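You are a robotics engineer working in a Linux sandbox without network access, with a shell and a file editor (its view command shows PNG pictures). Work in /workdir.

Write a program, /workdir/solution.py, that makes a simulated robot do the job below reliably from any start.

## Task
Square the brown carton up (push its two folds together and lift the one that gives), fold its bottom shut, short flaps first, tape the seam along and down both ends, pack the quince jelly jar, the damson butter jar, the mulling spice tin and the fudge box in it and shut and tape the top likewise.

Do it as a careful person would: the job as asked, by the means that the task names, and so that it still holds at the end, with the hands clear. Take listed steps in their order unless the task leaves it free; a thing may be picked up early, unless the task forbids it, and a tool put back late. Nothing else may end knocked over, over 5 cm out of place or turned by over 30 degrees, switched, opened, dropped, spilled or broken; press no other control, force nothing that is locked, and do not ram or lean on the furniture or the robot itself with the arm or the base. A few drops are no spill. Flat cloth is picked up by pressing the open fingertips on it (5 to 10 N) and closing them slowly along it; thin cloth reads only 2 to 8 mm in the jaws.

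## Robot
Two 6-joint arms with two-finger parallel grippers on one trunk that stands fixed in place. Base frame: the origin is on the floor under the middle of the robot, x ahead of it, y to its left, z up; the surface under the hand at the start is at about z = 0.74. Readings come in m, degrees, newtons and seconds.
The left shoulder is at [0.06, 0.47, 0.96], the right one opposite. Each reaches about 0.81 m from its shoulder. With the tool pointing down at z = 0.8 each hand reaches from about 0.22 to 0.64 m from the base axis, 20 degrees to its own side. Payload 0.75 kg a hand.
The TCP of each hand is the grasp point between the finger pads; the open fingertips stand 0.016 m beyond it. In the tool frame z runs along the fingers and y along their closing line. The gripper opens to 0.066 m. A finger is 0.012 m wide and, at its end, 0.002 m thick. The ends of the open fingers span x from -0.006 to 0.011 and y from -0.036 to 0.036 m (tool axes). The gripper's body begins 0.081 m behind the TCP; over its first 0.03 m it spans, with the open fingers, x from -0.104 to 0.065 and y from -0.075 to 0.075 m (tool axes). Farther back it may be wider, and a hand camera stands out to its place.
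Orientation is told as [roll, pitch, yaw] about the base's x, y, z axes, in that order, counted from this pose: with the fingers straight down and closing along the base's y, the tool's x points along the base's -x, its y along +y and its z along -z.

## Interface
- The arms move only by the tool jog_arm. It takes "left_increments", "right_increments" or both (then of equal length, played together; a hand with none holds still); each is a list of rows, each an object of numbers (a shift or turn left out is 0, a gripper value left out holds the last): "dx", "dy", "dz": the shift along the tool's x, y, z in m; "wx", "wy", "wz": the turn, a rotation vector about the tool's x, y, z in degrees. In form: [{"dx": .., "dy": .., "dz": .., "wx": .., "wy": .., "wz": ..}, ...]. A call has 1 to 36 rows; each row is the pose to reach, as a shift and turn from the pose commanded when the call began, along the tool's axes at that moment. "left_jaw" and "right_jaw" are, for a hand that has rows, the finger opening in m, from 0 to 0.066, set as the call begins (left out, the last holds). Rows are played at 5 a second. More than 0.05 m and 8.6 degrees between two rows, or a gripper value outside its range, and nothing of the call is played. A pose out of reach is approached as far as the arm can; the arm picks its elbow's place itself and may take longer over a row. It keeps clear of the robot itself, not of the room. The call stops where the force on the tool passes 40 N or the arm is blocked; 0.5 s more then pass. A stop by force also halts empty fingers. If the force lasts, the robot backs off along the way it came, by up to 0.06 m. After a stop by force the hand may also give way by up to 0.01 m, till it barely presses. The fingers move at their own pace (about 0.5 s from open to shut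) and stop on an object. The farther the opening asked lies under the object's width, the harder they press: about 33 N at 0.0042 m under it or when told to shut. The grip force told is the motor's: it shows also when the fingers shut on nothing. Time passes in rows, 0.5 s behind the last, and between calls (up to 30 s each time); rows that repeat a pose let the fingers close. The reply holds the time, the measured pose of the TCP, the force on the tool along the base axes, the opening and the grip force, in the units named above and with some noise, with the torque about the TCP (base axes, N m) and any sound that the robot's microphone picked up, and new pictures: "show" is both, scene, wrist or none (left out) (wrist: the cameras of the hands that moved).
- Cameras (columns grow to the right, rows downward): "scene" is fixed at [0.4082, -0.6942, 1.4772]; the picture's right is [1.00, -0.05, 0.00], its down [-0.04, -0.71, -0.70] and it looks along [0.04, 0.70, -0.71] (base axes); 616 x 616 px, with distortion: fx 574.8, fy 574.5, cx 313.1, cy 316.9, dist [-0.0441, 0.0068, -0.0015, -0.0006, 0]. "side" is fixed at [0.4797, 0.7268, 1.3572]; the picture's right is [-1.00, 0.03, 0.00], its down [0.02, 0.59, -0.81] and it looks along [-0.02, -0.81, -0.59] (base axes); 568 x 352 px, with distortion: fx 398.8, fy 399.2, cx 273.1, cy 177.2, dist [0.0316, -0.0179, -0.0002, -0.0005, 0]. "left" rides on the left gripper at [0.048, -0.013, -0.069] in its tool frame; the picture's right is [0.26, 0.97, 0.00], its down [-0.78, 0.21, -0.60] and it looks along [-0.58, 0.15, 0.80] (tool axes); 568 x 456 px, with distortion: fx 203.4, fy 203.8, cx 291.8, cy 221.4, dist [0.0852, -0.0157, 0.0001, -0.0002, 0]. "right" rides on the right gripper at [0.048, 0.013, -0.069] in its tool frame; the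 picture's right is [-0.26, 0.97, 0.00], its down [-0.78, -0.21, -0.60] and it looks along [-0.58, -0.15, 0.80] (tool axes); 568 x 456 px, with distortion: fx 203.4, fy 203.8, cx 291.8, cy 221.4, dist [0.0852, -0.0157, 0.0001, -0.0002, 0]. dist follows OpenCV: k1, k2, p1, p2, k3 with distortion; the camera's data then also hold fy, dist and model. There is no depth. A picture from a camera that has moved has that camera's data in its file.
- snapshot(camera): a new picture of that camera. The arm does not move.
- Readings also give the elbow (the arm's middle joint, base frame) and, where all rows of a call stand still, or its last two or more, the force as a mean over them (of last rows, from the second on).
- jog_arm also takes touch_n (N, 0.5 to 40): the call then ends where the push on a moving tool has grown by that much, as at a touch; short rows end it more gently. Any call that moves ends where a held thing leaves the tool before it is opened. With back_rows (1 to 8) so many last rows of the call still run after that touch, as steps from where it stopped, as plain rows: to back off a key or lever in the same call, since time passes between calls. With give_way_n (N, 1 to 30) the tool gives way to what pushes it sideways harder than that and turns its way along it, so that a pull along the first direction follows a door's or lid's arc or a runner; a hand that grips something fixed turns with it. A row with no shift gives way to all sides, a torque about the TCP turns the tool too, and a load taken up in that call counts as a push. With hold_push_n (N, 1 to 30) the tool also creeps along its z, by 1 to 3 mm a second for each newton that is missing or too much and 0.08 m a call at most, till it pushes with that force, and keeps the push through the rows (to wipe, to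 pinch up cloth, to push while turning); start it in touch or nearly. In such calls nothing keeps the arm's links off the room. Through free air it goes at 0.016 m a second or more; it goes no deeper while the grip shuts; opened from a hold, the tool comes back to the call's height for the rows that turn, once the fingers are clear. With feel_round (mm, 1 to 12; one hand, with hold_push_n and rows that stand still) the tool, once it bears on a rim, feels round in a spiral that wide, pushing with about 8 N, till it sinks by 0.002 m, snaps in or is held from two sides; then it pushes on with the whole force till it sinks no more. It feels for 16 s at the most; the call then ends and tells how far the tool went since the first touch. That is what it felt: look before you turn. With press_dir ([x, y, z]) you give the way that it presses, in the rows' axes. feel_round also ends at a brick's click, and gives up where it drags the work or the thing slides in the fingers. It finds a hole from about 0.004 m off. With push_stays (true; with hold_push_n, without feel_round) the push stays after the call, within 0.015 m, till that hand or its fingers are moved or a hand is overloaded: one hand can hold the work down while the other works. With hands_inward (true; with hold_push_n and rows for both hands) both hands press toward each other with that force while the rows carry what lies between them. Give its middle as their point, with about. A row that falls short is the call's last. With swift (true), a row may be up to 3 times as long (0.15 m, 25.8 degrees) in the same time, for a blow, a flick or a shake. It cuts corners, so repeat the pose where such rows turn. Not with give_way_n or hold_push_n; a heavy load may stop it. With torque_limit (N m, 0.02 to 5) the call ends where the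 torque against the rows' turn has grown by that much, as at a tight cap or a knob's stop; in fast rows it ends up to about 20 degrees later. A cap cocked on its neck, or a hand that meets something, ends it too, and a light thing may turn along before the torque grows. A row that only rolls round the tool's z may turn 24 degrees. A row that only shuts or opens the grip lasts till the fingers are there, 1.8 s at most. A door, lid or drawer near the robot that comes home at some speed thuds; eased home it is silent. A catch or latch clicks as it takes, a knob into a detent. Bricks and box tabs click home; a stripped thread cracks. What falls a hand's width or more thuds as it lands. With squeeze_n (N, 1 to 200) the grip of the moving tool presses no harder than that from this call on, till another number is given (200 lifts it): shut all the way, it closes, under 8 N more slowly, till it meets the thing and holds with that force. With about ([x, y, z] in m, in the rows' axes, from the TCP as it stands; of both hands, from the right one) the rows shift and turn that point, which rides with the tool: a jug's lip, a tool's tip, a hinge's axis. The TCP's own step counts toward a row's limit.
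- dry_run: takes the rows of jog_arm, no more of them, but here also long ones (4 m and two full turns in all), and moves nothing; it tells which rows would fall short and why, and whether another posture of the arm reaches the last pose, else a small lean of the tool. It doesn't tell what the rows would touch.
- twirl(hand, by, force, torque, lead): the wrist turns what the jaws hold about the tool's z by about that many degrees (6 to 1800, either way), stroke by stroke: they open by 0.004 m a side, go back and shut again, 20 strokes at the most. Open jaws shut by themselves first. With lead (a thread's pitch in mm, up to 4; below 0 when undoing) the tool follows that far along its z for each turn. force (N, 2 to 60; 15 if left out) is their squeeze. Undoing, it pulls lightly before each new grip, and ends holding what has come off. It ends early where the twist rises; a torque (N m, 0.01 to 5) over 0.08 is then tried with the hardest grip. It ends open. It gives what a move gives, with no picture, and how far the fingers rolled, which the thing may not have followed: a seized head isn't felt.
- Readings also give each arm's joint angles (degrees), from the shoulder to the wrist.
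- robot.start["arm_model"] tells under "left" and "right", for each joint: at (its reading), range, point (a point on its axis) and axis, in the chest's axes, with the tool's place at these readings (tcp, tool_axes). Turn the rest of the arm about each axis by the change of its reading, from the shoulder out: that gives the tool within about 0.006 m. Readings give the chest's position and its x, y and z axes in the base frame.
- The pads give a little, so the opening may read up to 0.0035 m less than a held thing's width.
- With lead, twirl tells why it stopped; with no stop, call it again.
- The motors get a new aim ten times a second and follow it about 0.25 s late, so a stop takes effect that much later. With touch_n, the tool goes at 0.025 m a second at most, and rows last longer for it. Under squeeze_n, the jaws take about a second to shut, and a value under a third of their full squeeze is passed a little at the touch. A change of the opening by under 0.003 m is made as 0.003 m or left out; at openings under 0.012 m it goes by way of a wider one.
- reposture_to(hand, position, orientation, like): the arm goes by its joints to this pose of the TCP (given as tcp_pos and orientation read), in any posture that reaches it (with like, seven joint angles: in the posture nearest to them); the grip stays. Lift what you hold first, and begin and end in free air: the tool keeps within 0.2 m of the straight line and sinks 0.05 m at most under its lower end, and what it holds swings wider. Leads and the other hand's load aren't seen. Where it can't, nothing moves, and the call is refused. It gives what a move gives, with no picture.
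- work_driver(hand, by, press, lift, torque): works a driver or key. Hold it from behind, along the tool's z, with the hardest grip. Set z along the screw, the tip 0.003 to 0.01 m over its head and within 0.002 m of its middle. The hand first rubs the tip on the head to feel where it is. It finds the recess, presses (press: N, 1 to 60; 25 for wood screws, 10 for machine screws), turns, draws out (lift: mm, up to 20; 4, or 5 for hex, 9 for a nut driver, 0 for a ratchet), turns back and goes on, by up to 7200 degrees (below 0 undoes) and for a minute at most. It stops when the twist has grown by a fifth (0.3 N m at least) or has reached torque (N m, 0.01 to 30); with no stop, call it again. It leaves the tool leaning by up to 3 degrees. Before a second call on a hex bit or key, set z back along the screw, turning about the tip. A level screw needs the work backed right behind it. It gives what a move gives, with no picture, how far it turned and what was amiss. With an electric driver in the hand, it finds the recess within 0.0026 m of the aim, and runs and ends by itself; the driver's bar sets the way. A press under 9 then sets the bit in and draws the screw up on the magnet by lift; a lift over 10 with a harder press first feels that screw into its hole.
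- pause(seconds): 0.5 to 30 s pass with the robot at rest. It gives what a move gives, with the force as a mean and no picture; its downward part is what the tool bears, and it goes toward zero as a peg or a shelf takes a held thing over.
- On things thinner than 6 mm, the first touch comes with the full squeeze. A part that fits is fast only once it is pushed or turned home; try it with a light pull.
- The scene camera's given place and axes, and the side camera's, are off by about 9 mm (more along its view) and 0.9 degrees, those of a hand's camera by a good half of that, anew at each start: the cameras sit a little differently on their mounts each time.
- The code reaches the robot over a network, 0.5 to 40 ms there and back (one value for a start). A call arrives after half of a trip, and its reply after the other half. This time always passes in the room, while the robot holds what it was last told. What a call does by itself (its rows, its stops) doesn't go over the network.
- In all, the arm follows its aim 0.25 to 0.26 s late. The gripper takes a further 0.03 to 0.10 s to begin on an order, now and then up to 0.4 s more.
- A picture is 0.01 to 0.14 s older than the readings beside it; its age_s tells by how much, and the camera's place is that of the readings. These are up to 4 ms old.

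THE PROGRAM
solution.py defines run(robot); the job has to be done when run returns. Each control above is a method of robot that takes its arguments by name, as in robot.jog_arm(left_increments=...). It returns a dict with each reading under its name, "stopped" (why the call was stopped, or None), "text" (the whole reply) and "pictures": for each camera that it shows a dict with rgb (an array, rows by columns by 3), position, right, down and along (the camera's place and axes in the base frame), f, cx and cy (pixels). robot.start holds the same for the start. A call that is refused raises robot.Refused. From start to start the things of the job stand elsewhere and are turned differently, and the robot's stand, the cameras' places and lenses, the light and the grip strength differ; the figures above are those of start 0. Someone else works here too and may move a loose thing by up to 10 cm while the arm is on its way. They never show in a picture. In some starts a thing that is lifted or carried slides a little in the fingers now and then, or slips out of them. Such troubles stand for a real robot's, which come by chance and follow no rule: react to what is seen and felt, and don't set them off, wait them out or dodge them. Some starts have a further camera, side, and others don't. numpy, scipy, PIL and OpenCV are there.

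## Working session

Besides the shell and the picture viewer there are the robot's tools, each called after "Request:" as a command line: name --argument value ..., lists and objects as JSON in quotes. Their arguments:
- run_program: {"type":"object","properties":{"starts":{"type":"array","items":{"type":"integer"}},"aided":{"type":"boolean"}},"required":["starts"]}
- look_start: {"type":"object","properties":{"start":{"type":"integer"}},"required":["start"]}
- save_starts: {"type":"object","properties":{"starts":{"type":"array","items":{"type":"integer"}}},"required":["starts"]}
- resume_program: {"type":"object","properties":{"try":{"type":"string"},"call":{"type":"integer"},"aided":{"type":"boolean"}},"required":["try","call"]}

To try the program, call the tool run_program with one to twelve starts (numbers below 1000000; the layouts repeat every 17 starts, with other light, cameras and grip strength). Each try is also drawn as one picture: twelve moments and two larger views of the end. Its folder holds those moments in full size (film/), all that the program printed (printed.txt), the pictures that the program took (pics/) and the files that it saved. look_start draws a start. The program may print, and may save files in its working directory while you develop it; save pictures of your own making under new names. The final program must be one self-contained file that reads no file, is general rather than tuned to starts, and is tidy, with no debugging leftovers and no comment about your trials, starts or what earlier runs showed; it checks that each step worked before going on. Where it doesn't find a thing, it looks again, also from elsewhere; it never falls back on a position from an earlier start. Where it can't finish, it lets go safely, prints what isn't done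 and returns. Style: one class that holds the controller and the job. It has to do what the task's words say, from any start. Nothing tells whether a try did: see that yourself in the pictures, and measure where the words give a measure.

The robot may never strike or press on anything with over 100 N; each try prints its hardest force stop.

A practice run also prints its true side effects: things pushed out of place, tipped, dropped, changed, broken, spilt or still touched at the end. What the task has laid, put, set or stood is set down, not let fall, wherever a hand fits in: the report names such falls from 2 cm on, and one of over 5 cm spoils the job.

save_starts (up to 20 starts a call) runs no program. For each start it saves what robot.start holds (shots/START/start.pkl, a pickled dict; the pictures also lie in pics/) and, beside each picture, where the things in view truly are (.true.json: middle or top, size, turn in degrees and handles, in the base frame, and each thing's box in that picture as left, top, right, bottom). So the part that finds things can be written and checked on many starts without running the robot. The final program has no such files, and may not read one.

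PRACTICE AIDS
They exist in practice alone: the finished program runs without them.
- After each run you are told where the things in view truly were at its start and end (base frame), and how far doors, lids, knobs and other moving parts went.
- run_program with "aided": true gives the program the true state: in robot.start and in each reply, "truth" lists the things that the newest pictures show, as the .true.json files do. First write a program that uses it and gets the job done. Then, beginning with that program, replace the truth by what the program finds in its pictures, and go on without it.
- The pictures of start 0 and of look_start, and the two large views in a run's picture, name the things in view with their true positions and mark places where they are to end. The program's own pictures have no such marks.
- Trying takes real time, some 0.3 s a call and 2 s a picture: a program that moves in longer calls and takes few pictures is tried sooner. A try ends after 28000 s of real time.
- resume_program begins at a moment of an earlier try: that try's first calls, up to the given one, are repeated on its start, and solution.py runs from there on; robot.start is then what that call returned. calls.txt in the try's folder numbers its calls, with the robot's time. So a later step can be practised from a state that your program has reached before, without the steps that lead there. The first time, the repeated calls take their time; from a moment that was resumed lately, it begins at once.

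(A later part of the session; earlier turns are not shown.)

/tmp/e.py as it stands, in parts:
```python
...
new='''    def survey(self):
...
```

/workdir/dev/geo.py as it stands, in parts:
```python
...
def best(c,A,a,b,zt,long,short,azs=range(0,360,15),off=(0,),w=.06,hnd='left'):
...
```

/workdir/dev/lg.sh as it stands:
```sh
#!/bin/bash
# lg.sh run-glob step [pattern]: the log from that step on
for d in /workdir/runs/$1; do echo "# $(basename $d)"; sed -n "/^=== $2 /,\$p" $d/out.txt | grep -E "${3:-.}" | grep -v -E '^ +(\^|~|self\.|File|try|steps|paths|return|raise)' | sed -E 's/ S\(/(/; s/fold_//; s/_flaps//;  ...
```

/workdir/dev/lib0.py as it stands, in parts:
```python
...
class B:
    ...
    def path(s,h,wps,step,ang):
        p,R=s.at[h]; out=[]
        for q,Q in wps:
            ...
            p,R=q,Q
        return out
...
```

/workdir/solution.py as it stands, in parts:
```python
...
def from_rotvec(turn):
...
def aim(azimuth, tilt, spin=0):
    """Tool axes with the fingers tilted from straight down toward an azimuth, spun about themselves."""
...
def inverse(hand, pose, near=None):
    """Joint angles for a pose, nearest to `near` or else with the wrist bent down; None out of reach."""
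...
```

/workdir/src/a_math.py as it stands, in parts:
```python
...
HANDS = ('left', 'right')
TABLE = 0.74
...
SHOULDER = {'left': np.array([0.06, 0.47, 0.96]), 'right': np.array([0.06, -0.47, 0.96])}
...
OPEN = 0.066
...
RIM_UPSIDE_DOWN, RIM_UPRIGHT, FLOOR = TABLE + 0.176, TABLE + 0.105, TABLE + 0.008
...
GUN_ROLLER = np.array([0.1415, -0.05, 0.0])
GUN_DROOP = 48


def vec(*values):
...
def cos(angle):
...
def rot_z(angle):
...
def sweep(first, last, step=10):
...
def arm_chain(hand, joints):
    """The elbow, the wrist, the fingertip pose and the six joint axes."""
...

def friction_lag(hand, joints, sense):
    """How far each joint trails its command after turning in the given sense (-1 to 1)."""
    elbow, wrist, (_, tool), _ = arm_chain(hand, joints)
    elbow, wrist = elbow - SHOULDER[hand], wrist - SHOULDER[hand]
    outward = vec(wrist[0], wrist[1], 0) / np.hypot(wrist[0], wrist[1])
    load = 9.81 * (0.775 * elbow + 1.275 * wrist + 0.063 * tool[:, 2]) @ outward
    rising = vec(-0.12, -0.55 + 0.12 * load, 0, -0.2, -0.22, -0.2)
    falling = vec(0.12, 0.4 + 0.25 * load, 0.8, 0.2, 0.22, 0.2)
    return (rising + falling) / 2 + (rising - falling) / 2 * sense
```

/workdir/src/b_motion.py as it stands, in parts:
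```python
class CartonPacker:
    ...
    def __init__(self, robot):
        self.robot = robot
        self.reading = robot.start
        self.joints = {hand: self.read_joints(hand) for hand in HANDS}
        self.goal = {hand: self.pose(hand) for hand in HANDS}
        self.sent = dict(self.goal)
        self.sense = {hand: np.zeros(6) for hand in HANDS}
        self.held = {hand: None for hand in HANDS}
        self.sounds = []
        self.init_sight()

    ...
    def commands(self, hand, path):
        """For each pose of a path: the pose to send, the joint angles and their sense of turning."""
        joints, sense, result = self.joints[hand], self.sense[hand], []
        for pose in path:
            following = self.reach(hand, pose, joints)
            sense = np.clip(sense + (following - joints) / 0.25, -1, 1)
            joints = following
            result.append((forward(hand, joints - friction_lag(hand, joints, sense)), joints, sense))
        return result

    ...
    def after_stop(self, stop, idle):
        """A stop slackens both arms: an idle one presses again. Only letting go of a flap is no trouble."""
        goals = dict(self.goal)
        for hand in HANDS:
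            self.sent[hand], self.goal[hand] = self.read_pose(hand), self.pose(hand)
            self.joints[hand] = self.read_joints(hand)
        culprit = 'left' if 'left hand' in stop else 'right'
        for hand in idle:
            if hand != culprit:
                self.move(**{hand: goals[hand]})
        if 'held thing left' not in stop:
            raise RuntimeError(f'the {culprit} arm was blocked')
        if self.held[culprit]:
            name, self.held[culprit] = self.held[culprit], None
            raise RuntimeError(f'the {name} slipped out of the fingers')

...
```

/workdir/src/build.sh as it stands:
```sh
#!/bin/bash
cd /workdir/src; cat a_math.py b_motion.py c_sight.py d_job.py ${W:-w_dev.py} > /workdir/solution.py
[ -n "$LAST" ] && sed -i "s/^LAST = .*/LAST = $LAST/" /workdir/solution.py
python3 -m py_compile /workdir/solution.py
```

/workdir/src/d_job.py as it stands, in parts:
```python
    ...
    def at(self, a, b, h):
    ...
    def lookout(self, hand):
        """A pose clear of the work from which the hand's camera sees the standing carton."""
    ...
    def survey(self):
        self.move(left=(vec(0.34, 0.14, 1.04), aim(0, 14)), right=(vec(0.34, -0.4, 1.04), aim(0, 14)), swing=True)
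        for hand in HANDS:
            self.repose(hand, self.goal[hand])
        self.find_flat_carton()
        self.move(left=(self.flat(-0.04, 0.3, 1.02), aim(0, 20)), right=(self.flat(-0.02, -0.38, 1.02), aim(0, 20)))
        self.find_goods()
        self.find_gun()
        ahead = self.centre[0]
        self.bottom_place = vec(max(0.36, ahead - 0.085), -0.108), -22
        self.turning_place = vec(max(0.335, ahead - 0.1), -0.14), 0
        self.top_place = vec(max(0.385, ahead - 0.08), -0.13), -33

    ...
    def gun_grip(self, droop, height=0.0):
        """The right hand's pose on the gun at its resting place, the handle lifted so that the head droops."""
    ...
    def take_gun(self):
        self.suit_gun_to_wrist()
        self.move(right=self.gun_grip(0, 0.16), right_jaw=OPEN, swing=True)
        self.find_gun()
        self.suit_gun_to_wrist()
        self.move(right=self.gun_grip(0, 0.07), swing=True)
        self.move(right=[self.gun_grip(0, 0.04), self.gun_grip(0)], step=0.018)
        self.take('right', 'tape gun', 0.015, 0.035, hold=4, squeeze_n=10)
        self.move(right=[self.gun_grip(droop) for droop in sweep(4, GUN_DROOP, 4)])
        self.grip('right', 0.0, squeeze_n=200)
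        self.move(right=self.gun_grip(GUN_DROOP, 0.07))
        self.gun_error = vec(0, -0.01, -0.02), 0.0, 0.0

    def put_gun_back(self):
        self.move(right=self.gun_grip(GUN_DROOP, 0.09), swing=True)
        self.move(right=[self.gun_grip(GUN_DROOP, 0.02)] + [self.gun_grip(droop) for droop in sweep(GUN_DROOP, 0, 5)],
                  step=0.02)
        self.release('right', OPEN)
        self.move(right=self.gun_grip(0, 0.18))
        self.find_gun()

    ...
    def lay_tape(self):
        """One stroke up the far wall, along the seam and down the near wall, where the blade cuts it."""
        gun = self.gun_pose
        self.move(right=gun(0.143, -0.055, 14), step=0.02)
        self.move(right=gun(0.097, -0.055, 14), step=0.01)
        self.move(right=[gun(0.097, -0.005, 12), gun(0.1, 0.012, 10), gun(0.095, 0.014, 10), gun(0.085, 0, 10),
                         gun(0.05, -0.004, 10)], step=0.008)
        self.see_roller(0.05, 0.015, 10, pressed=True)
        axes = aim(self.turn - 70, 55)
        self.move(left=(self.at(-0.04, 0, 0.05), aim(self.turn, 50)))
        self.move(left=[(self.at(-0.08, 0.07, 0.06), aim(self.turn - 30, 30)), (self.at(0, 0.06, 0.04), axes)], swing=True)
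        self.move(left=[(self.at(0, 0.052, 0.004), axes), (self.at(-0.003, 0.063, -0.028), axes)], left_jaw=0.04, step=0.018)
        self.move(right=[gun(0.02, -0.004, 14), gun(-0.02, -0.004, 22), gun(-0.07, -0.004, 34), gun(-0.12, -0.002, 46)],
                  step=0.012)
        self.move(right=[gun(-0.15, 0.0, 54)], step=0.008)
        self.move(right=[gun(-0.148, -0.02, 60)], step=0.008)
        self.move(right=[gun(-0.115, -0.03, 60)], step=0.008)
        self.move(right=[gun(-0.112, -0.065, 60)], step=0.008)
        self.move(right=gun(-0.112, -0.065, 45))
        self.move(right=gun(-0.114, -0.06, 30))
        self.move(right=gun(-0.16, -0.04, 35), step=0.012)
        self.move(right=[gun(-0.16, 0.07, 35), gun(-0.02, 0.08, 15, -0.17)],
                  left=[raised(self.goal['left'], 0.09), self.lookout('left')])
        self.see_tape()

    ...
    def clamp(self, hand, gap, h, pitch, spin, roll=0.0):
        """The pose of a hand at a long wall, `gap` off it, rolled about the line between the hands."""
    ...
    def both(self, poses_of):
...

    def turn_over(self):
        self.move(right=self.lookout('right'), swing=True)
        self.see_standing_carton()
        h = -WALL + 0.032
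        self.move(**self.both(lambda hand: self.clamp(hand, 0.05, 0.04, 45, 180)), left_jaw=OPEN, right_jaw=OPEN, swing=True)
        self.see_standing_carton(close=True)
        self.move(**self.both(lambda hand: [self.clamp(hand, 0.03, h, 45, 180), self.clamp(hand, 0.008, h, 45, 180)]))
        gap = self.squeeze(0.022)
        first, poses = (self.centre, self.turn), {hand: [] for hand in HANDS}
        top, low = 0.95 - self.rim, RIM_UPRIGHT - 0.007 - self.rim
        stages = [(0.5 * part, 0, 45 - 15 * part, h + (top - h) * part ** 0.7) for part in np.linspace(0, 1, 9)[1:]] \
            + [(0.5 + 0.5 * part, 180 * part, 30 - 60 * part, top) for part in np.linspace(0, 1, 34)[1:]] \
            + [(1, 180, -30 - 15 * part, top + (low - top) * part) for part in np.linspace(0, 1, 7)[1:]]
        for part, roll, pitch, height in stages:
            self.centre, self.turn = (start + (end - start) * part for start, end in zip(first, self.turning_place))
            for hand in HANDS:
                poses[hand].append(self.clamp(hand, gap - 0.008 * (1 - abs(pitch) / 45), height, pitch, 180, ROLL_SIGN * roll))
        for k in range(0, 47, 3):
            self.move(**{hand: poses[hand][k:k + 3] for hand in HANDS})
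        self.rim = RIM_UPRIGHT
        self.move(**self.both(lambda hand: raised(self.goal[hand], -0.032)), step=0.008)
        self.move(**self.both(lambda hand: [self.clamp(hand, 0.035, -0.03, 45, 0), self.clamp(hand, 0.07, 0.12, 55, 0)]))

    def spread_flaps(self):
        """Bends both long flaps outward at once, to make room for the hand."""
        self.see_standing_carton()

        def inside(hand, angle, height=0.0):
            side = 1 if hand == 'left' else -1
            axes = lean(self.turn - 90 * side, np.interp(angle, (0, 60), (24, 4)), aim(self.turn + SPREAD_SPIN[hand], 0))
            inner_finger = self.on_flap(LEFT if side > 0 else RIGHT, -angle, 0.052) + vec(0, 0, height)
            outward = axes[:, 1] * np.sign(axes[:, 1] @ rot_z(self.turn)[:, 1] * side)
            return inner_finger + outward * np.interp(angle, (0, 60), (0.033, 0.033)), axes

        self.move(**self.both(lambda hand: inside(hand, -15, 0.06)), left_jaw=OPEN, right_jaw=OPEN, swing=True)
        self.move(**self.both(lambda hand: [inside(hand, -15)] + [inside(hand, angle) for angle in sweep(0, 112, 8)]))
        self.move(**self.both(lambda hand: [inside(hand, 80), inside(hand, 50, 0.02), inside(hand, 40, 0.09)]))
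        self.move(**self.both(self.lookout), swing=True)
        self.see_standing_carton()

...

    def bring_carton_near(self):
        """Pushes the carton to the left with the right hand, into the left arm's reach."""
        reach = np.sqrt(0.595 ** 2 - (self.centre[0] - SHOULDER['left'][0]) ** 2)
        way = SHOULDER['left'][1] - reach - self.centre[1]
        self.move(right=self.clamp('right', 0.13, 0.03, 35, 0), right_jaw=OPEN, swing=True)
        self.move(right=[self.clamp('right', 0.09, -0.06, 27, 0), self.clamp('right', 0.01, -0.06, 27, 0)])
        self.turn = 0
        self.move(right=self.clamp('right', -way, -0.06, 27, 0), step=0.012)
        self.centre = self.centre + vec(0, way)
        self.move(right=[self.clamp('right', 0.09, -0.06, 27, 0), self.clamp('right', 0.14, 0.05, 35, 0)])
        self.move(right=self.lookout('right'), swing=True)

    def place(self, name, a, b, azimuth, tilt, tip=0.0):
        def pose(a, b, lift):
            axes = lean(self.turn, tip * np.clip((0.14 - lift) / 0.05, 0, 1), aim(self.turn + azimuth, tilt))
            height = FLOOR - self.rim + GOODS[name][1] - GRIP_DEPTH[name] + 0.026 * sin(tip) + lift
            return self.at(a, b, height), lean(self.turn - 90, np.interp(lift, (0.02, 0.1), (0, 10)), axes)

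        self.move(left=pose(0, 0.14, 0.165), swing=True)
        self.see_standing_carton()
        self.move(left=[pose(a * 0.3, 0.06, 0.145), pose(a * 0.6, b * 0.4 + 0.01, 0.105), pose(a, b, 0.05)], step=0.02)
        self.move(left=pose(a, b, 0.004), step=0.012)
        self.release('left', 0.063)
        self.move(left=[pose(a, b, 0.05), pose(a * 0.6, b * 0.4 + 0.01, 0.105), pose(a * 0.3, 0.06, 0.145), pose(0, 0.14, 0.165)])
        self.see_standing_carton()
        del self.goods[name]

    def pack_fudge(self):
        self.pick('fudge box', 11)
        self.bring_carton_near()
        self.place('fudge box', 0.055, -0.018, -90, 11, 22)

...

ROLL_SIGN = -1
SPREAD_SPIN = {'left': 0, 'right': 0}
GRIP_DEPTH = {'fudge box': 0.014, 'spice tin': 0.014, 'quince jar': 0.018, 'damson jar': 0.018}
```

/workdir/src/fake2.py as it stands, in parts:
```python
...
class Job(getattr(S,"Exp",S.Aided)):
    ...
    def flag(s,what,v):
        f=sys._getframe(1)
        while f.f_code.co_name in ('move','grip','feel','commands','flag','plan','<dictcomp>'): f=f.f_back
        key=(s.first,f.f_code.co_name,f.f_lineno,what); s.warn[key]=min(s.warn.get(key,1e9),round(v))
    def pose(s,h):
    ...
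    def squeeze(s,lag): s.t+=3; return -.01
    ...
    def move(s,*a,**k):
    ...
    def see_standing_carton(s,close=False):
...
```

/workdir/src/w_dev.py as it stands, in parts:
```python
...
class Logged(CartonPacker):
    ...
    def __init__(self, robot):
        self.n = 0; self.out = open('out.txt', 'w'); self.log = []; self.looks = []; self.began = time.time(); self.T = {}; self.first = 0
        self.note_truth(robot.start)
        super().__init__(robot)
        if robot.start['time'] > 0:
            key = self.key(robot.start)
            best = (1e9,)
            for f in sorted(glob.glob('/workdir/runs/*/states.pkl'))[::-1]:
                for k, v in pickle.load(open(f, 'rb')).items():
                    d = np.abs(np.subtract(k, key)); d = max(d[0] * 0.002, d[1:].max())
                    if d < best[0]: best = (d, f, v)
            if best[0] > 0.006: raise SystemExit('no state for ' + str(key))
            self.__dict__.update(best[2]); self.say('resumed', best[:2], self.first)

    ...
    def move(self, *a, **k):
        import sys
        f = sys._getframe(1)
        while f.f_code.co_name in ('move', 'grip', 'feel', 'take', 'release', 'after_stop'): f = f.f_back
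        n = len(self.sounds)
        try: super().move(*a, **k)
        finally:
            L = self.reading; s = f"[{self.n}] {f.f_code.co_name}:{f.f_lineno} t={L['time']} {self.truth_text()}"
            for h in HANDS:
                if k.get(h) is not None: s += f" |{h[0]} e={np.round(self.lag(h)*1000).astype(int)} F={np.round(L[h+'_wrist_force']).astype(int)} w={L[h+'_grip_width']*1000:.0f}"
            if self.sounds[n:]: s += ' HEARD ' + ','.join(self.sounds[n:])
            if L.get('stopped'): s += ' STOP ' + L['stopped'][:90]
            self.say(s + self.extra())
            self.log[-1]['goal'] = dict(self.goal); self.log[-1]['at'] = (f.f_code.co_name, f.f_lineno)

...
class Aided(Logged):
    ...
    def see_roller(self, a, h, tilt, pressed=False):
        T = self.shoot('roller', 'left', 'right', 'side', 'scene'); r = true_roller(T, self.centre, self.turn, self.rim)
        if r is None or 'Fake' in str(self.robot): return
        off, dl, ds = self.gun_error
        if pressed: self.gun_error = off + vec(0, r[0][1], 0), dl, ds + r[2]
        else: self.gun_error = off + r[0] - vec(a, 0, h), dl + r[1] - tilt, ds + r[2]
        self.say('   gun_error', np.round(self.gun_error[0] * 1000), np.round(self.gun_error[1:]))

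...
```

```bash
cd /workdir/src; python3 - <<'E'
import re
s=open('a_math.py').read()
s=s.replace('''def friction_lag(hand, joints, sense):
    """How far each joint trails its command after turning in the given sense (-1 to 1)."""
    elbow, wrist, (_, tool), _ = arm_chain(hand, joints)
    elbow, wrist = elbow - SHOULDER[hand], wrist - SHOULDER[hand]
''','''def friction_lag(hand, joints, sense, with_gun):
    """How far each joint trails its command after turning in the given sense (-1 to 1)."""
    elbow, wrist, (point, tool), axes = arm_chain(hand, joints)
    levers = point + tool @ GUN_WEIGHT_CENTRE - np.array([SHOULDER[hand], SHOULDER[hand], elbow, wrist, wrist, wrist])
    sag = np.sum(axes * np.cross(levers, vec(0, 0, -9.81)), axis=1) * vec(0, 0.15 - 0.1 * sense[1], 0.04, 0.65, 0.35, 1.0)
    elbow, wrist = elbow - SHOULDER[hand], wrist - SHOULDER[hand]
''').replace("(rising - falling) / 2 * sense\n","(rising - falling) / 2 * sense + with_gun * sag\n")
s=s.replace("GUN_DROOP = 48\n","GUN_DROOP = 48\nGUN_WEIGHT_CENTRE = np.array([0.06, -0.02, 0.04])\n")
open('a_math.py','w').write(s)
s=open('b_motion.py').read()
s=s.replace("friction_lag(hand, joints, sense)), joints","friction_lag(hand, joints, sense, self.gun_lifted and hand == 'right')), joints")
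s=s.replace("        self.sounds = []\n","        self.gun_lifted = False\n        self.sounds = []\n")
s=s.replace("            name, self.held[culprit] = self.held[culprit], None\n","            name, self.held[culprit], self.gun_lifted = self.held[culprit], None, False\n")
open('b_motion.py','w').write(s)
s=open('d_job.py').read()
s=s.replace('''        self.move(right=self.gun_grip(GUN_DROOP, 0.07))
        self.gun_error = vec(0, -0.01, -0.02), 0.0, 0.0''','''        self.gun_lifted = True
        self.move(right=self.gun_grip(GUN_DROOP, 0.07))
        self.gun_error = vec(0, -0.005, -0.01), 0.0, 0.0''')
s=s.replace('''        self.move(right=[self.gun_grip(GUN_DROOP, 0.02)] + [self.gun_grip(droop) for droop in sweep(GUN_DROOP, 0, 5)],''','''        self.gun_lifted = False
        self.move(right=[self.gun_grip(GUN_DROOP, 0.02)] + [self.gun_grip(droop) for droop in sweep(GUN_DROOP, 0, 5)],''')
a=s.index("        self.move(right=[gun(0.02, -0.004, 14)"); b=s.index("        self.move(right=gun(-0.16, -0.04, 35)")
s=s[:a]+'''        self.move(right=[gun(0.02, -0.005, 14), gun(-0.02, -0.005, 22)], step=0.012)
        self.move(right=[gun(-0.07, -0.005, 34)], step=0.012)
        self.move(right=[gun(-0.12, -0.005, 46)], step=0.012)
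        self.move(right=[gun(-0.142, -0.004, 54)], step=0.008)
        self.move(right=[gun(-0.135, -0.018, 60)], step=0.008)
        self.move(right=[gun(-0.115, -0.03, 60)], step=0.008)
        self.move(right=[gun(-0.113, -0.075, 60)], step=0.008)
        self.move(right=gun(-0.113, -0.075, 45))
        self.move(right=gun(-0.114, -0.07, 30))
'''+s[b:]
a=s.index("    def turn_over(self):"); b=s.index("    def spread_flaps(self):")
s=s[:a]+'''    def carry(self, place, turn, poses_of, parts):
        """Moves the carton between the hands to a place; poses_of(hand, part of the way) tells how they hold it."""
        centre, start, poses = self.centre, self.turn, {hand: [] for hand in HANDS}
        for part in np.linspace(0, 1, parts + 1)[1:]:
            self.centre, self.turn = centre + (place - centre) * part, start + (turn - start) * part
            for hand in HANDS:
                poses[hand].append(poses_of(hand, part))
        self.move(**poses)

    def turn_over(self):
        """Only the pads grip card, so the hands lie almost level while they clamp the carton and roll it."""
        self.move(right=self.lookout('right'), swing=True)
        self.see_standing_carton()
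        h = -0.055
        self.move(**self.both(lambda hand: self.clamp(hand, 0.05, 0.04, 45, 180)), left_jaw=OPEN, right_jaw=OPEN, swing=True)
        self.see_standing_carton(close=True)
        self.move(**self.both(lambda hand: [self.clamp(hand, 0.03, h + 0.01, 40, 180), self.clamp(hand, 0.008, h + 0.01, 40, 180)]))
        gap = self.squeeze(0.008)
        least, most = self.gun[0][1] + 0.33, min(place[1] for place, _ in self.goods.values()) - 0.33
        lane = np.clip(self.centre[1], least, most) if least < most else (least + most) / 2
        self.carry(vec(self.centre[0], lane), 0, lambda hand, part: self.clamp(hand, gap, h + 0.01, 40, 180), 8)
        self.move(**self.both(lambda hand: self.clamp(hand, 0.02, h + 0.01, 40, 180)))
        self.see_standing_carton(close=True)
        self.move(**self.both(lambda hand: [self.clamp(hand, 0.02, h, 10, 180), self.clamp(hand, 0.004, h, 10, 180)]),
                  left_jaw=0.04, right_jaw=0.04)
        gap = self.squeeze(0.024)
        top, low = 0.94 - self.rim, TABLE + 0.003 - h - self.rim
        self.carry(vec(self.turning_x, lane), 0, lambda hand, part: self.clamp(hand, gap, h + (top - h) * part ** 0.6, 10 - 5 * part, 180), 8)
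        for k in range(4):
            self.carry(self.centre, 0, lambda hand, part: self.clamp(hand, gap, top, 5 - 10 * (k + part) / 4, 180, ROLL_SIGN * 45 * (k + part)), 8)
        self.carry(self.centre, 0, lambda hand, part: self.clamp(hand, gap, top + (low - top) * part, 5 + 9 * part, 0), 12)
        self.rim = RIM_UPRIGHT
        self.move(**self.both(lambda hand: self.clamp(hand, 0.004, -0.035, 25, 0)), step=0.008)
        self.move(**self.both(lambda hand: [self.clamp(hand, 0.035, -0.02, 40, 0), self.clamp(hand, 0.07, 0.12, 55, 0)]))

'''+s[b:]
s=s.replace("        self.turning_place = vec(max(0.335, ahead - 0.1), -0.14), 0\n","        self.turning_x = max(0.335, ahead - 0.1)\n")
open('d_job.py','w').write(s)
s=open('w_dev.py').read()
s=s.replace('''        else: self.gun_error = off + r[0] - vec(a, 0, h), dl + r[1] - tilt, ds + r[2]''','''        else:
            (p, R), (g, G) = self.pose('right'), self.goal['right']
            slack = rot_z(-self.turn) @ (p + R @ G.T @ (self.at(a, 0, h) - g) - self.at(a, 0, h))
            self.gun_error = off + r[0] - vec(a, 0, h) - slack, dl + r[1] - tilt, ds + r[2]''')
s=s.replace("self.__dict__.update(best[2]);","self.__dict__.update(best[2]); self.__dict__.setdefault('turning_x', .335);")
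s=s.replace("'release', 'after_stop')","'release', 'after_stop', 'carry')")
open('w_dev.py','w').write(s)
E
sed -i "s/'move','grip','feel','commands'/'move','carry','grip','feel','commands'/" fake2.py
LAST=8 bash build.sh; python3 fake2.py 2>&1 | grep -vE "^[0-3] [a-z_]+ [0-9]" | cut -c1-220
```

```text
11 ok 227; 12 ok 246; 13 FAIL step 8 left [ 0.335 -0.141  0.942] z[ 0.    -0.407 -0.914] q=None [('spread_flaps', 725), ('plan', 227)]
14 ok 242; 15 ok 225; 16 FAIL step 8 left [ 0.335 -0.153  0.942] z[ 0.    -0.407 -0.914] q=None [('spread_flaps', 725), ('plan', 227)]

4 fetch_gun 628 right limit q6 : 6 layouts, worst (0, 3)
4 take 283 right limit q6 : 0:5 2:5 6:5 8:5 15:5
4 take_gun 605 right limit q6 : 0:5 2:5 6:5 8:5 15:5
4 take_gun 608 right limit q6 : 0:5 2:5 6:5 8:5 15:5
4 take_gun 609 right limit q6 : 0:5 2:5 6:5 8:5 15:5
4 take_gun 611 right limit q6 : 6 layouts, worst (0, 3)
4 take_gun 612 right limit q6 : 6 layouts, worst (0, 3)
4 take_gun 614 right limit q6 : 6 layouts, worst (0, 3)
5 lay_tape 655 left fast joint : 13 layouts, worst (1, -16)
6 put_gun_back 618 right limit q6 : 6 layouts, worst (0, 3)
6 put_gun_back 620 right limit q6 : 6 layouts, worst (0, 3)
6 put_gun_back 623 right limit q6 : 0:5 2:5 6:5 8:5 15:5
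6 release 290 right limit q6 : 0:5 2:5 6:5 8:5 15:5
7 turn_over 690 right limit q6 : 0:5 2:5 6:5 8:5 15:5
7 turn_over 695 right fast joint : 13 layouts, worst (1, -16)
7 turn_over 702 left damson jar : 10:7
7 turn_over 702 left fast joint : 14 layouts, worst (16, -19)
7 turn_over 702 left quince jar : 6:7 9:7 12:7 14:7
7 turn_over 709 right limit q6 : 12 layouts, worst (3, 2)
7 turn_over 711 right limit q6 : 12 layouts, worst (3, 2)
7 turn_over 712 left fast joint : 10:-16 13:-16 16:-15
8 spread_flaps 728 left fast joint : 2:-15
```

```bash
cd /workdir/src; sed -n '690,712p' ../solution.py | cut -c1-120 | grep -n "" | sed -n '1,30p' | cut -c1-110; python3 - <<'E'
import sys; sys.path.insert(0,'/workdir'); import numpy as np
import importlib.util
sp=importlib.util.spec_from_file_location('sol','/workdir/solution.py'); S=importlib.util.module_from_spec(sp); sp.loader.exec_module(S)
np.set_printoptions(precision=0,suppress=True,linewidth=200)
for y in (-.245,-.05):
  for sign in (-1,1):
    for hand,side in (('left',1),('right',-1)):
        q=None; out=[]
        for roll,pitch,z in ((0,40,.87),(0,10,.862),(0,5,.94),(90,0,.94),(180,-5,.94),(180,-14,.80),(180,-40,.81)):
            ax=S.from_rotvec(np.array([0,1.,0])*roll*sign)@S.aim(-90*side,90-pitch,180)
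            if q is not None:
                for f in np.linspace(0,1,10):
                    r,p,zz=np.array(prev)*(1-f)+np.array((roll,pitch,z))*f
                    qq=S.inverse(hand,(S.vec(.345,y+side*.07,zz),S.from_rotvec(np.array([0,1.,0])*r*sign)@S.aim(-90*side,90-p,180)),q); q=q if qq is None else qq
            else: q=S.inverse(hand,(S.vec(.345,y+side*.07,z),ax))
            prev=(roll,pitch,z); out.append(q[3:])
        print(y,sign,hand,*out)
E
```

```text
1:        self.move(right=self.lookout('right'), swing=True)
2:        self.see_standing_carton()
3:        h = -0.055
4:        self.move(**self.both(lambda hand: self.clamp(hand, 0.05, 0.04, 45, 180)), left_jaw=OPEN, right_jaw=
5:        self.see_standing_carton(close=True)
6:        self.move(**self.both(lambda hand: [self.clamp(hand, 0.03, h + 0.01, 40, 180), self.clamp(hand, 0.00
7:        gap = self.squeeze(0.008)
8:        least, most = self.gun[0][1] + 0.33, min(place[1] for place, _ in self.goods.values()) - 0.33
9:        lane = np.clip(self.centre[1], least, most) if least < most else (least + most) / 2
10:        self.carry(vec(self.centre[0], lane), 0, lambda hand, part: self.clamp(hand, gap, h + 0.01, 40, 180
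11:        self.move(**self.both(lambda hand: self.clamp(hand, 0.02, h + 0.01, 40, 180)))
12:        self.see_standing_carton(close=True)
13:        self.move(**self.both(lambda hand: [self.clamp(hand, 0.02, h, 10, 180), self.clamp(hand, 0.004, h, 
14:                  left_jaw=0.04, right_jaw=0.04)
15:        gap = self.squeeze(0.024)
16:        top, low = 0.94 - self.rim, TABLE + 0.003 - h - self.rim
17:        self.carry(vec(self.turning_x, lane), 0, lambda hand, part: self.clamp(hand, gap, h + (top - h) * p
18:        for k in range(4):
19:            self.carry(self.centre, 0, lambda hand, part: self.clamp(hand, gap, top, 5 - 10 * (k + part) / 
20:        self.carry(self.centre, 0, lambda hand, part: self.clamp(hand, gap, top + (low - top) * part, 5 + 9
21:        self.rim = RIM_UPRIGHT
22:        self.move(**self.both(lambda hand: self.clamp(hand, 0.004, -0.035, 25, 0)), step=0.008)
23:        self.move(**self.both(lambda hand: [self.clamp(hand, 0.035, -0.02, 40, 0), self.clamp(hand, 0.07, 0
-0.245 -1 left [ 43.  35. 121.] [124.  41.  42.] [124.  41.  45.] [130.  46. -51.] [ 124.   41. -135.] [ 123.   39. -139.] [ 51.  30. -68.]
-0.245 -1 right [62. 60. 44.] [76. 84. 16.] [77. 91. 27.] [ 79.  95. -67.] [  77.   91. -153.] [  77.   78. -171.] [  69.   55. -149.]
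-0.245 1 left [ 43.  35. 121.] [124.  41.  42.] [124.  41.  45.] [130.  46. 129.] [ 124.   41. -135.] [ 123.   39. -139.] [ 51.  30. -68.]
-0.245 1 right [62. 60. 44.] [76. 84. 16.] [77. 91. 27.] [ 79.  95. 113.] [  77.   91. -153.] [  77.   78. -171.] [  69.   55. -149.]
-0.05 -1 left [78. 34. 72.] [122.  63.  24.] [121.  63.  31.] [124.  69. -63.] [ 121.   63. -149.] [ 123.   62. -160.] [  91.   33. -124.]
-0.05 -1 right [80. 41. 59.] [111.  72.  19.] [110.  73.  28.] [113.  79. -65.] [ 110.   73. -152.] [ 112.   70. -167.] [  92.   40. -137.]
-0.05 1 left [78. 34. 72.] [122.  63.  24.] [121.  63.  31.] [124.  69. 117.] [ 121.   63. -149.] [ 123.   62. -160.] [  91.   33. -124.]
-0.05 1 right [80. 41. 59.] [111.  72.  19.] [110.  73.  28.] [113.  79. 115.] [ 110.   73. -152.] [ 112.   70. -167.] [  92.   40. -137.]
```

```bash
cd /workdir/src; python3 - <<'E'
s=open('d_job.py').read()
a=s.index("    def turn_over(self):"); b=s.index("    def spread_flaps(self):")
s=s[:a]+'''    def turn_over(self):
        self.move(right=self.lookout('right'), swing=True)
        self.see_standing_carton()
        self.slide_to_lane()
        self.roll_over()
        self.push_left(-0.14)

    def slide_to_lane(self):
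        """Slides the carton to where level hands keep clear of the goods and the gun, and turns it straight."""
        self.move(**self.both(lambda hand: self.clamp(hand, 0.05, 0.04, 45, 180)), left_jaw=OPEN, right_jaw=OPEN, swing=True)
        self.see_standing_carton(close=True)
        self.move(**self.both(lambda hand: [self.clamp(hand, gap, -0.045, 40, 180) for gap in (0.03, 0.008)]))
        gap = self.squeeze(0.008)
        least, most = self.gun[0][1] + 0.33, min(place[1] for place, _ in self.goods.values()) - 0.34
        lane = np.clip(self.centre[1], least, most) if least < most else (least + most) / 2
        place = self.at(0, (lane - self.centre[1]) / cos(self.turn), 0)[:2]
        for turn in (self.turn, 0):
            self.carry(place, turn, lambda hand, part: self.clamp(hand, gap, -0.045, 40, 180), 6)
        self.move(**self.both(lambda hand: self.clamp(hand, 0.016, -0.045, 40, 180)))

    def roll_over(self):
        """Only the pads grip card, so the hands lie almost level while they clamp the carton and roll it."""
        def pose(hand, h, pitch, roll=0.0):
            return self.clamp(hand, gap, h, pitch, 180, 6 - roll)

        self.see_standing_carton(close=True)
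        gap, h = 0.007, -0.055
        self.move(**self.both(lambda hand: pose(hand, h, 10)), left_jaw=0.04, right_jaw=0.04)
        gap = self.squeeze(0.024)
        top, low = 0.94 - self.rim, TABLE + 0.003 - h - self.rim
        self.carry(vec(self.turning_x, self.centre[1]), 0,
                   lambda hand, part: pose(hand, h + (top - h) * part ** 0.6, 10 - 5 * part), 8)
        for k in range(4):
            self.carry(self.centre, 0, lambda hand, part: pose(hand, top, 5 - 10 * (k + part) / 4, 45 * (k + part)), 8)
        self.carry(self.centre, 0, lambda hand, part: pose(hand, top + (low - top) * part, -5 - 9 * part, 180), 12)
        self.rim, gap = RIM_UPRIGHT, 0.004
        self.move(**self.both(lambda hand: pose(hand, -0.035, -25, 180)), step=0.008)
        self.move(**self.both(lambda hand: [self.clamp(hand, 0.035, -0.02, 40, 0), self.clamp(hand, 0.08, 0.1, 50, 0)]),
                  left_jaw=OPEN, right_jaw=OPEN)
        self.see_standing_carton(close=True)

    def push_left(self, lane):
        """Pushes the upright carton to the left with the right hand's open fingers."""
        if lane < self.centre[1] + 0.01:
            return
        self.move(left=self.lookout('left'), right=self.clamp('right', 0.13, 0.03, 35, 0), right_jaw=OPEN, swing=True)
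        self.move(right=[self.clamp('right', gap, -0.06, 27, 0) for gap in (0.09, 0.01)])
        self.turn, self.centre = 0, vec(self.centre[0], lane)
        self.move(right=self.clamp('right', 0, -0.06, 27, 0), step=0.014)
        self.move(right=[self.clamp('right', 0.09, -0.06, 27, 0), self.clamp('right', 0.14, 0.05, 35, 0)])

'''+s[b:]
a=s.index("    def bring_carton_near(self):"); b=s.index("    def place(self")
s=s[:a]+s[b:]
s=s.replace("        self.move(left=self.lookout('left'), right=self.clamp('right', 0.13, 0.03, 35, 0), right_jaw=OPEN, swing=True)","        self.move(right=self.clamp('right', 0.13, 0.03, 35, 0), right_jaw=OPEN, swing=True)")
s=s.replace("        self.push_left(-0.14)\n","        self.move(left=(self.at(0, 0.25, 0.16), aim(-90, 35)), swing=True)\n        self.push_left(-0.14)\n")
s=s.replace("        self.bring_carton_near()\n","        self.push_left(SHOULDER['left'][1] - np.sqrt(0.595 ** 2 - (self.centre[0] - SHOULDER['left'][0]) ** 2))\n        self.move(right=self.lookout('right'), swing=True)\n")
s=s.replace("ROLL_SIGN = -1\n","")
open('d_job.py','w').write(s)
E
LAST=12 bash build.sh; python3 fake2.py 2>&1 | grep -vE "^[0-6] [a-z_]+ [0-9]" | cut -c1-220
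```

```text
7 roll_over 716 left fast joint : 11 layouts, worst (10, -21)
7 slide_to_lane 700 right fast joint : 13 layouts, worst (1, -16)
7 slide_to_lane 706 left limit q2 : 13:4
7 turn_over 689 right limit q6 : 0:5 2:5 6:5 8:5 15:5
9 pick 766 left platform : 6:9
9 take 283 left platform : 6:9
10 pick 766 left leaflet : 15:6
10 pick 766 left quince jar : 7 layouts, worst (11, 8)
10 pick 768 left leaflet : 15:14
10 take 283 left leaflet : 15:6
10 take 283 left quince jar : 7 layouts, worst (11, 8)
```

Request:
resume_program --try "043_start16" --call 123 --aided true

```text
start 16: the program ran to its end; ended at 229 s after 69 calls; force stops 0; side effects: gift carton is still touched; gift carton back is still touched; picture: runs/051_start16/film.png
truly, at the start (base frame, m): brown carton middle [0.37, -0.19, 0.742], turned -90.0 degrees; quince jelly jar middle [0.45, 0.175, 0.784], turned -84.0 degrees; brown carton inside top [0.325, -0.19, 0.818], turned -90.0 degrees; damson butter jar middle [0.45, 0.085, 0.784], turned -84.0 degrees; mulling spice tin middle [0.35, 0.175, 0.773], turned -98.0 degrees; fudge box middle [0.35, 0.085, 0.766], turned -87.0 degrees; preserves board middle [0.4, 0.13, 0.744], turned -90.0 degrees; brown carton left bottom flap middle [0.285, -0.155, 0.748], turned to 0.0 degrees (shut 90.0, open 0.0); brown carton left wall middle [0.37, -0.155, 0.748], turned to 2.0 degrees (shut 90.0, open 0.0); brown carton front bottom flap middle [0.281, -0.19, 0.742], turned to 0.0 degrees (shut 90.0, open 0.0); brown carton left top flap middle [0.455, -0.155, 0.748], turned to 0.0 degrees (shut 90.0, open 0.0); brown carton back bottom flap middle [0.281, -0.34, 0.751], turned to 0.0 degrees (shut 90.0, open 0.0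); brown carton back wall middle [0.37, -0.34, 0.751], turned to 178.0 degrees (shut 90.0, open 0.0); brown carton front top flap middle [0.459, -0.19, 0.742], turned to 0.0 degrees (shut 90.0, open 0.0); brown carton right bottom flap middle [0.285, -0.375, 0.744], turned to -0.0 degrees (shut 90.0, open 0.0); brown carton right wall middle [0.37, -0.375, 0.744], turned to 2.0 degrees (shut 90.0, open 0.0)
truly, at the end (base frame, m): brown carton middle [0.407, -0.19, 0.866], turned -19.0 degrees; quince jelly jar middle [0.45, 0.175, 0.784], turned -84.0 degrees; brown carton inside top [0.431, -0.118, 0.911], turned -19.0 degrees; damson butter jar middle [0.45, 0.085, 0.784], turned -84.0 degrees; mulling spice tin middle [0.35, 0.175, 0.773], turned -98.0 degrees; fudge box middle [0.35, 0.085, 0.766], turned -87.0 degrees; brown carton back wall middle [0.46, -0.046, 0.866], turned to 91.7 degrees (shut 90.0, open 0.0); brown carton back bottom flap middle [0.448, -0.082, 0.917], turned to 90.2 degrees (shut 90.0, open 0.0); brown carton front bottom flap middle [0.419, -0.154, 0.917], turned to 90.0 degrees (shut 90.0, open 0.0); brown carton front top flap middle [0.407, -0.19, 0.778], turned to 0.7 degrees (shut 90.0, open 0.0); brown carton back top flap middle [0.46, -0.047, 0.778], turned to 1.5 degrees (shut 90.0, open 0.0); brown carton right bottom flap middle [0.503, -0.141, 0.913], turned to 89.9 degrees (shut 90.0, open 0.0); brown carton left bottom flap middle [0.363, -0.096, 0.913], turned to 89.9 degrees (shut 90.0, open 0.0); brown carton right wall middle [0.539, -0.154, 0.866], turned to 88.3 degrees (shut 90.0, open 0.0); brown carton left wall middle [0.327, -0.082, 0.866], turned to 88.3 degrees (shut 90.0, open 0.0); brown carton right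 top flap middle [0.539, -0.154, 0.782], turned to 0.0 degrees (shut 90.0, open 0.0)
truly, parts that move: brown carton left bottom flap turns from 90 (shut) to 0 (open) degrees: 0 at the start, 0 to 90 on the way, 89.9 at the end; brown carton left wall turns from 90 (shut) to 0 (open) degrees: 2 at the start, 2 to 88.4 on the way, 88.3 at the end; brown carton front bottom flap turns from 90 (shut) to 0 (open) degrees: 0 at the start, 0 to 90 on the way, 90 at the end; brown carton left top flap turns from 90 (shut) to 0 (open) degrees: 0 at the start, 0 to 0 on the way, -0 at the end; brown carton back bottom flap turns from 90 (shut) to 0 (open) degrees: 0 at the start, 0 to 90.3 on the way, 90.2 at the end; brown carton back wall turns from 90 (shut) to 0 (open) degrees: 178 at the start, 91.6 to 178 on the way, 91.7 at the end; brown carton front top flap turns from 90 (shut) to 0 (open) degrees: 0 at the start, 0 to 4.6 on the way, 0.7 at the end; brown carton right bottom flap turns from 90 (shut) to 0 (open) degrees: -0 at the start, -0 to 90 on the way, 89.9 at the end
```

```bash
cd /workdir; W=200 dev/lg.sh "051*" 4 | sed -E 's/ t90 sk. F.. L.. N.. R..//' | tail -n +9; tail -3 runs/051*/out.txt
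```

```text
[132] take_gun:612(425,-124,866) A-20 |r e=[-1 -1 -3] F=[-14 4 -5] w=22 G[0.526, -0.612, 0.87] y-10.0 t47
[133] take_gun:614(425,-124,866) A-20 |r e=[3 -1 0] F=[1 -2 -12] w=22 G[0.53, -0.613, 0.944] y-11.0 t46
[135] fetch_gun:628(425,-124,866) A-20 |r e=[0 0 -2] F=[-21 -10 -17] w=22 roller[144 -18 46] l13 s-5
 gun_error [4. -22. -7.] [-1. -5.]
[140] fetch_gun:631(425,-124,866) A-20 |r e=[-1 1 3] F=[21 11 6] w=22 roller[142 -3 45] l15 s-1
 gun_error [4. -23. -8.] [1. -5.]
[145] fetch_gun:631(425,-124,866) A-20 |r e=[0 1 -3] F=[-20 -8 -15] w=22 roller[139 1 41] l13 s0
=== 5 lay the tape call=145 W=173
[146] lay_tape:636(425,-124,866) A-20 |r e=[0 1 7] F=[3 2 1] w=22 roller[143 3 -48] l14 s0
[147] lay_tape:637(425,-124,866) A-20 |r e=[11 -10 4] F=[24 6 -3] w=22 roller[135 -4 -49] l21 s0
[148] lay_tape:638(426,-122,866) A-20 |r e=[1 -3 19] F=[14 7 7] w=22 HEARD rip,rip roller[73 -4 15] l16 s-1
 gun_error [4. -27. -8.] [1. -6.]
[153] lay_tape:642(426,-122,866) A-20 |l e=[2 1 -5] F=[2 -1 -7] w=66 roller[76 -5 15] l17 s-1
[154] lay_tape:643(426,-122,866) A-20 |l e=[0 0 2] F=[2 -1 5] w=66 roller[73 -6 15] l17 s-1
[155] lay_tape:644(426,-122,866) A-20 |l e=[6 -6 32] F=[9 -10 16] w=40 HEARD rip roller[70 -5 15] l16 s-1
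[156] lay_tape:645(426,-122,866) A-20 |r e=[1 -3 15] F=[9 10 6] w=22 HEARD rip,rip roller[5 -3 15] l28 s-1
[157] lay_tape:646(426,-122,866) A-20 |r e=[1 -2 11] F=[2 0 2] w=22 HEARD rip roller[-50 -5 15] l38 s-2
[158] lay_tape:647(426,-122,866) A-20 |r e=[1 -1 2] F=[1 -12 -4] w=22 HEARD rip roller[-99 -4 16] l52 s-3
[159] lay_tape:648(426,-122,866) A-20 |r e=[0 0 1] F=[2 -13 -6] w=22 roller[-140 4 0] l52 s1
[160] lay_tape:649(426,-122,866) A-20 |r e=[-1 0 1] F=[1 1 2] w=22 roller[-134 7 -14] l58 s2
[161] lay_tape:650(426,-122,866) A-20 |r e=[-4 1 -1] F=[-6 16 -6] w=22 roller[-125 6 -36] l55 s2
[162] lay_tape:651(426,-122,866) A-20 |r e=[-3 2 2] F=[-4 2 2] w=22 HEARD snap roller[-124 8 -80] l54 s2
[163] lay_tape:652(426,-122,866) A-20 |r e=[-7 4 7] F=[-6 16 -6] w=22 roller[-132 5 -74] l39 s1
[164] lay_tape:653(432,-124,866) A-19 |r e=[-10 6 12] F=[-7 4 -5] w=22 roller[-142 0 -64] l24 s0
[165] lay_tape:654(432,-124,866) A-19 |r e=[1 0 0] F=[1 -13 -7] w=22 roller[-172 -6 -45] l29 s-1
[166] lay_tape:655(432,-124,866) A-19 |l e=[2 1 -4] F=[3 -1 -7] w=40 |r e=[2 1 -2] F=[-9 -3 -14] w=22 roller[-38 -180 75] l9 s-3
=== 6 put the gun back call=170 W=423
[172] put_gun_back:618(432,-124,866) A-19 |r e=[0 0 -1] F=[-16 6 -10] w=22 G[0.527, -0.614, 0.953] y-11.0 t49
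[173] put_gun_back:620(432,-124,866) A-19 |r e=[4 0 3] F=[2 -1 7] w=22
[174] put_gun_back:622(432,-124,866) A-19 |r e=[4 0 3] F=[-4 2 0] w=66
[175] put_gun_back:623(432,-124,866) A-19 |r e=[-1 0 -1] F=[1 0 -8] w=66
 gun [0.46, -0.602, 0.769] -10.0 0
=== 7 turn it over call=177 W=517
[179] turn_over:689(432,-124,866) A-19 |r e=[-1 -1 -2] F=[-5 -4 -5] w=66
 see(432,-124,866) A-19 
[184] slide_to_lane:698(432,-124,866) A-19 |l e=[1 1 1] F=[-21 13 -3] w=66 |r e=[0 -1 0] F=[-1 -2 6] w=66
 see(432,-124,866) A-19 
[189] slide_to_lane:700(432,-123,866) A-19 |l e=[1 3 3] F=[-10 8 2] w=66 |r e=[2 0 2] F=[-9 -5 2] w=66
[190] squeeze:673(432,-120,866) A-19 |l e=[3 4 2] F=[-18 17 1] w=66 |r e=[1 -2 0] F=[-10 -8 4] w=66
[191] squeeze:673(434,-118,866) A-19 |l e=[9 9 -1] F=[-17 21 2] w=66 |r e=[2 -5 -1] F=[-12 -13 3] w=66
[191] slide_to_lane:706(434,-118,866) A-19 |l e=[9 9 -1] F=[-17 21 2] w=66 |r e=[2 -5 -1] F=[-12 -13 3] w=66
=== FAILED , gap, -0.045, 40, 180), 6)
 planned = {hand: self.commands(hand, path) for hand, path in paths.items()}
 following = self.reach(hand, pose, joints)
RuntimeError: a place is out of the left arm's reach
    raise RuntimeError(f'a place is out of the {hand} arm\'s reach')
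RuntimeError: a place is out of the left arm's reach
```

```bash
cd /workdir/runs/051_start16/pics; ls *.png | tr '\n' ' '; python3 - <<'E'
from PIL import Image
import glob
fs=sorted(glob.glob('*.png'))
def pick(c,n): return [f for f in fs if c in f][n]
a=Image.open(pick('side',-3)).crop((190,60,390,260)).resize((600,600),Image.LANCZOS)
b=Image.open(pick('scene',-3)).crop((200,180,480,460)).resize((600,600),Image.LANCZOS)
c=Image.open(pick('left',-3)).resize((600,480)); d=Image.open(pick('right',-3)).resize((600,480))
M=Image.new('RGB',(1200,1080)); M.paste(a,(0,0)); M.paste(b,(600,0)); M.paste(c,(0,600)); M.paste(d,(600,600)); M.save('/tmp/m.png')
E
```

```text
146_scene.png 150_right.png 151_scene.png 162_left.png 163_right.png 164_side.png 165_scene.png 167_left.png 168_right.png 169_side.png 170_scene.png 176_left.png 177_right.png 178_side.png 179_scene.png 196_left.png 197_right.png 198_side.png 199_scene.png 206_right.png 207_scene.png 210_left.png 211_right.png 212_side.png 213_scene.png 215_left.png 216_right.png 217_side.png 218_scene.png 222_scene.png 
```

View /tmp/m.png

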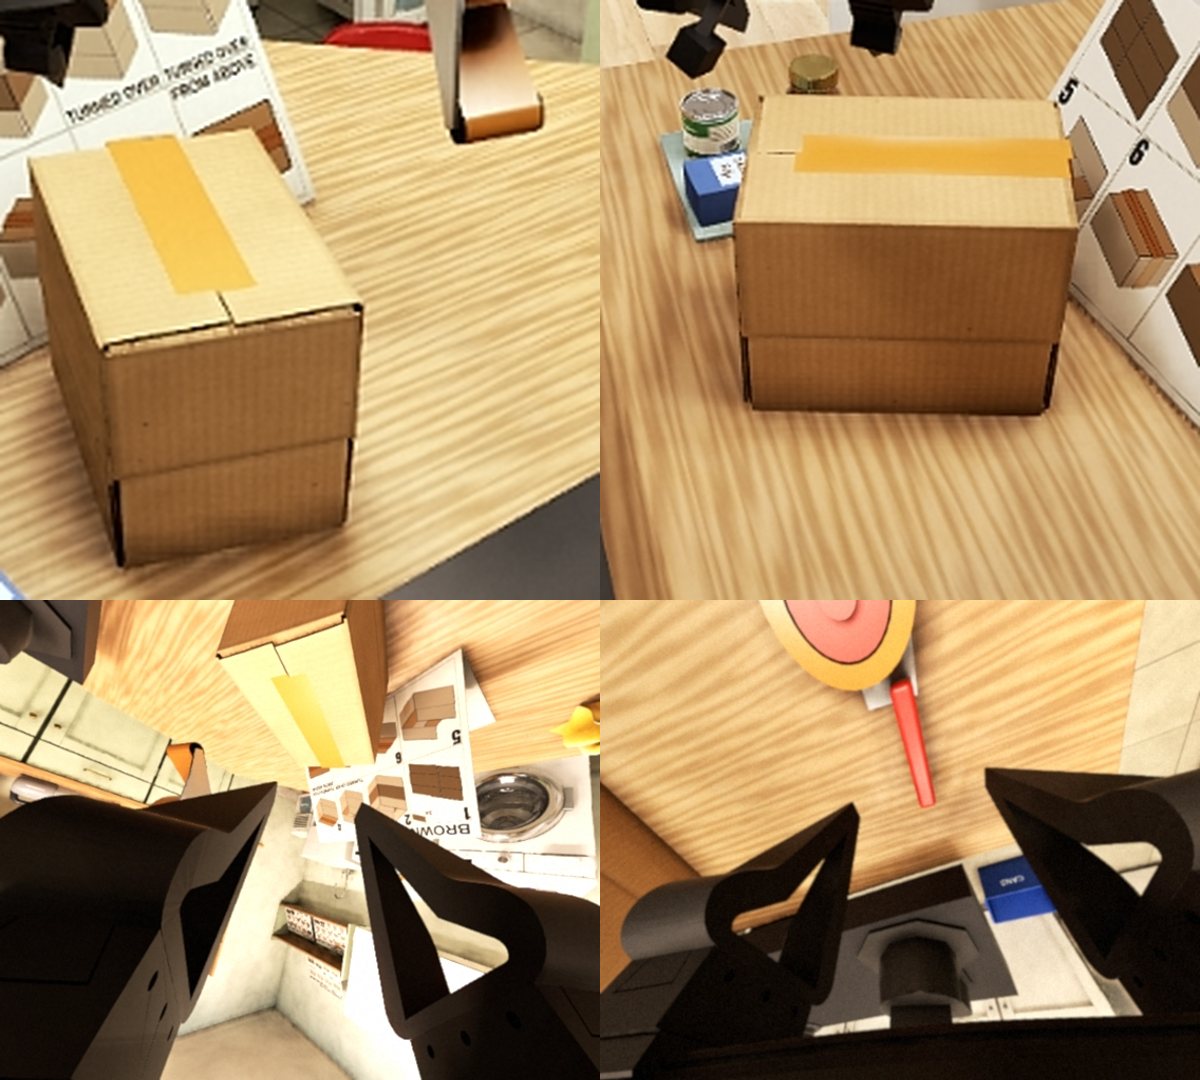

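```bash
cd /workdir; grep -l snap runs/*/out.txt runs/*/printed.txt 2>/dev/null; ls dev
```

```text
runs/033_start1/out.txt
runs/034_start1/out.txt
runs/045_start16/out.txt
runs/047_start16/out.txt
runs/051_start16/out.txt
runs/020_start4/printed.txt
runs/028_start1/printed.txt
__pycache__
an1.py
an2.py
an3.py
an4.py
an5.py
an6.py
an7.py
an8.py
cam.py
crop.py
e1.py
e10.py
e11.py
e12.py
e13.py
e14.py
e15.py
e16.py
e17.py
e18.py
e19.py
e2.py
e20.py
e21.py
e22.py
e23.py
e24.py
e25.py
e26.py
e3.py
e4.py
e5.py
e6.py
e7.py
e8.py
e9.py
fake.py
fl.py
geo.py
lg.sh
lib0.py
mk.sh
mont.py
s2.sh
s3.sh
sh.sh
sq.py
st.py
```

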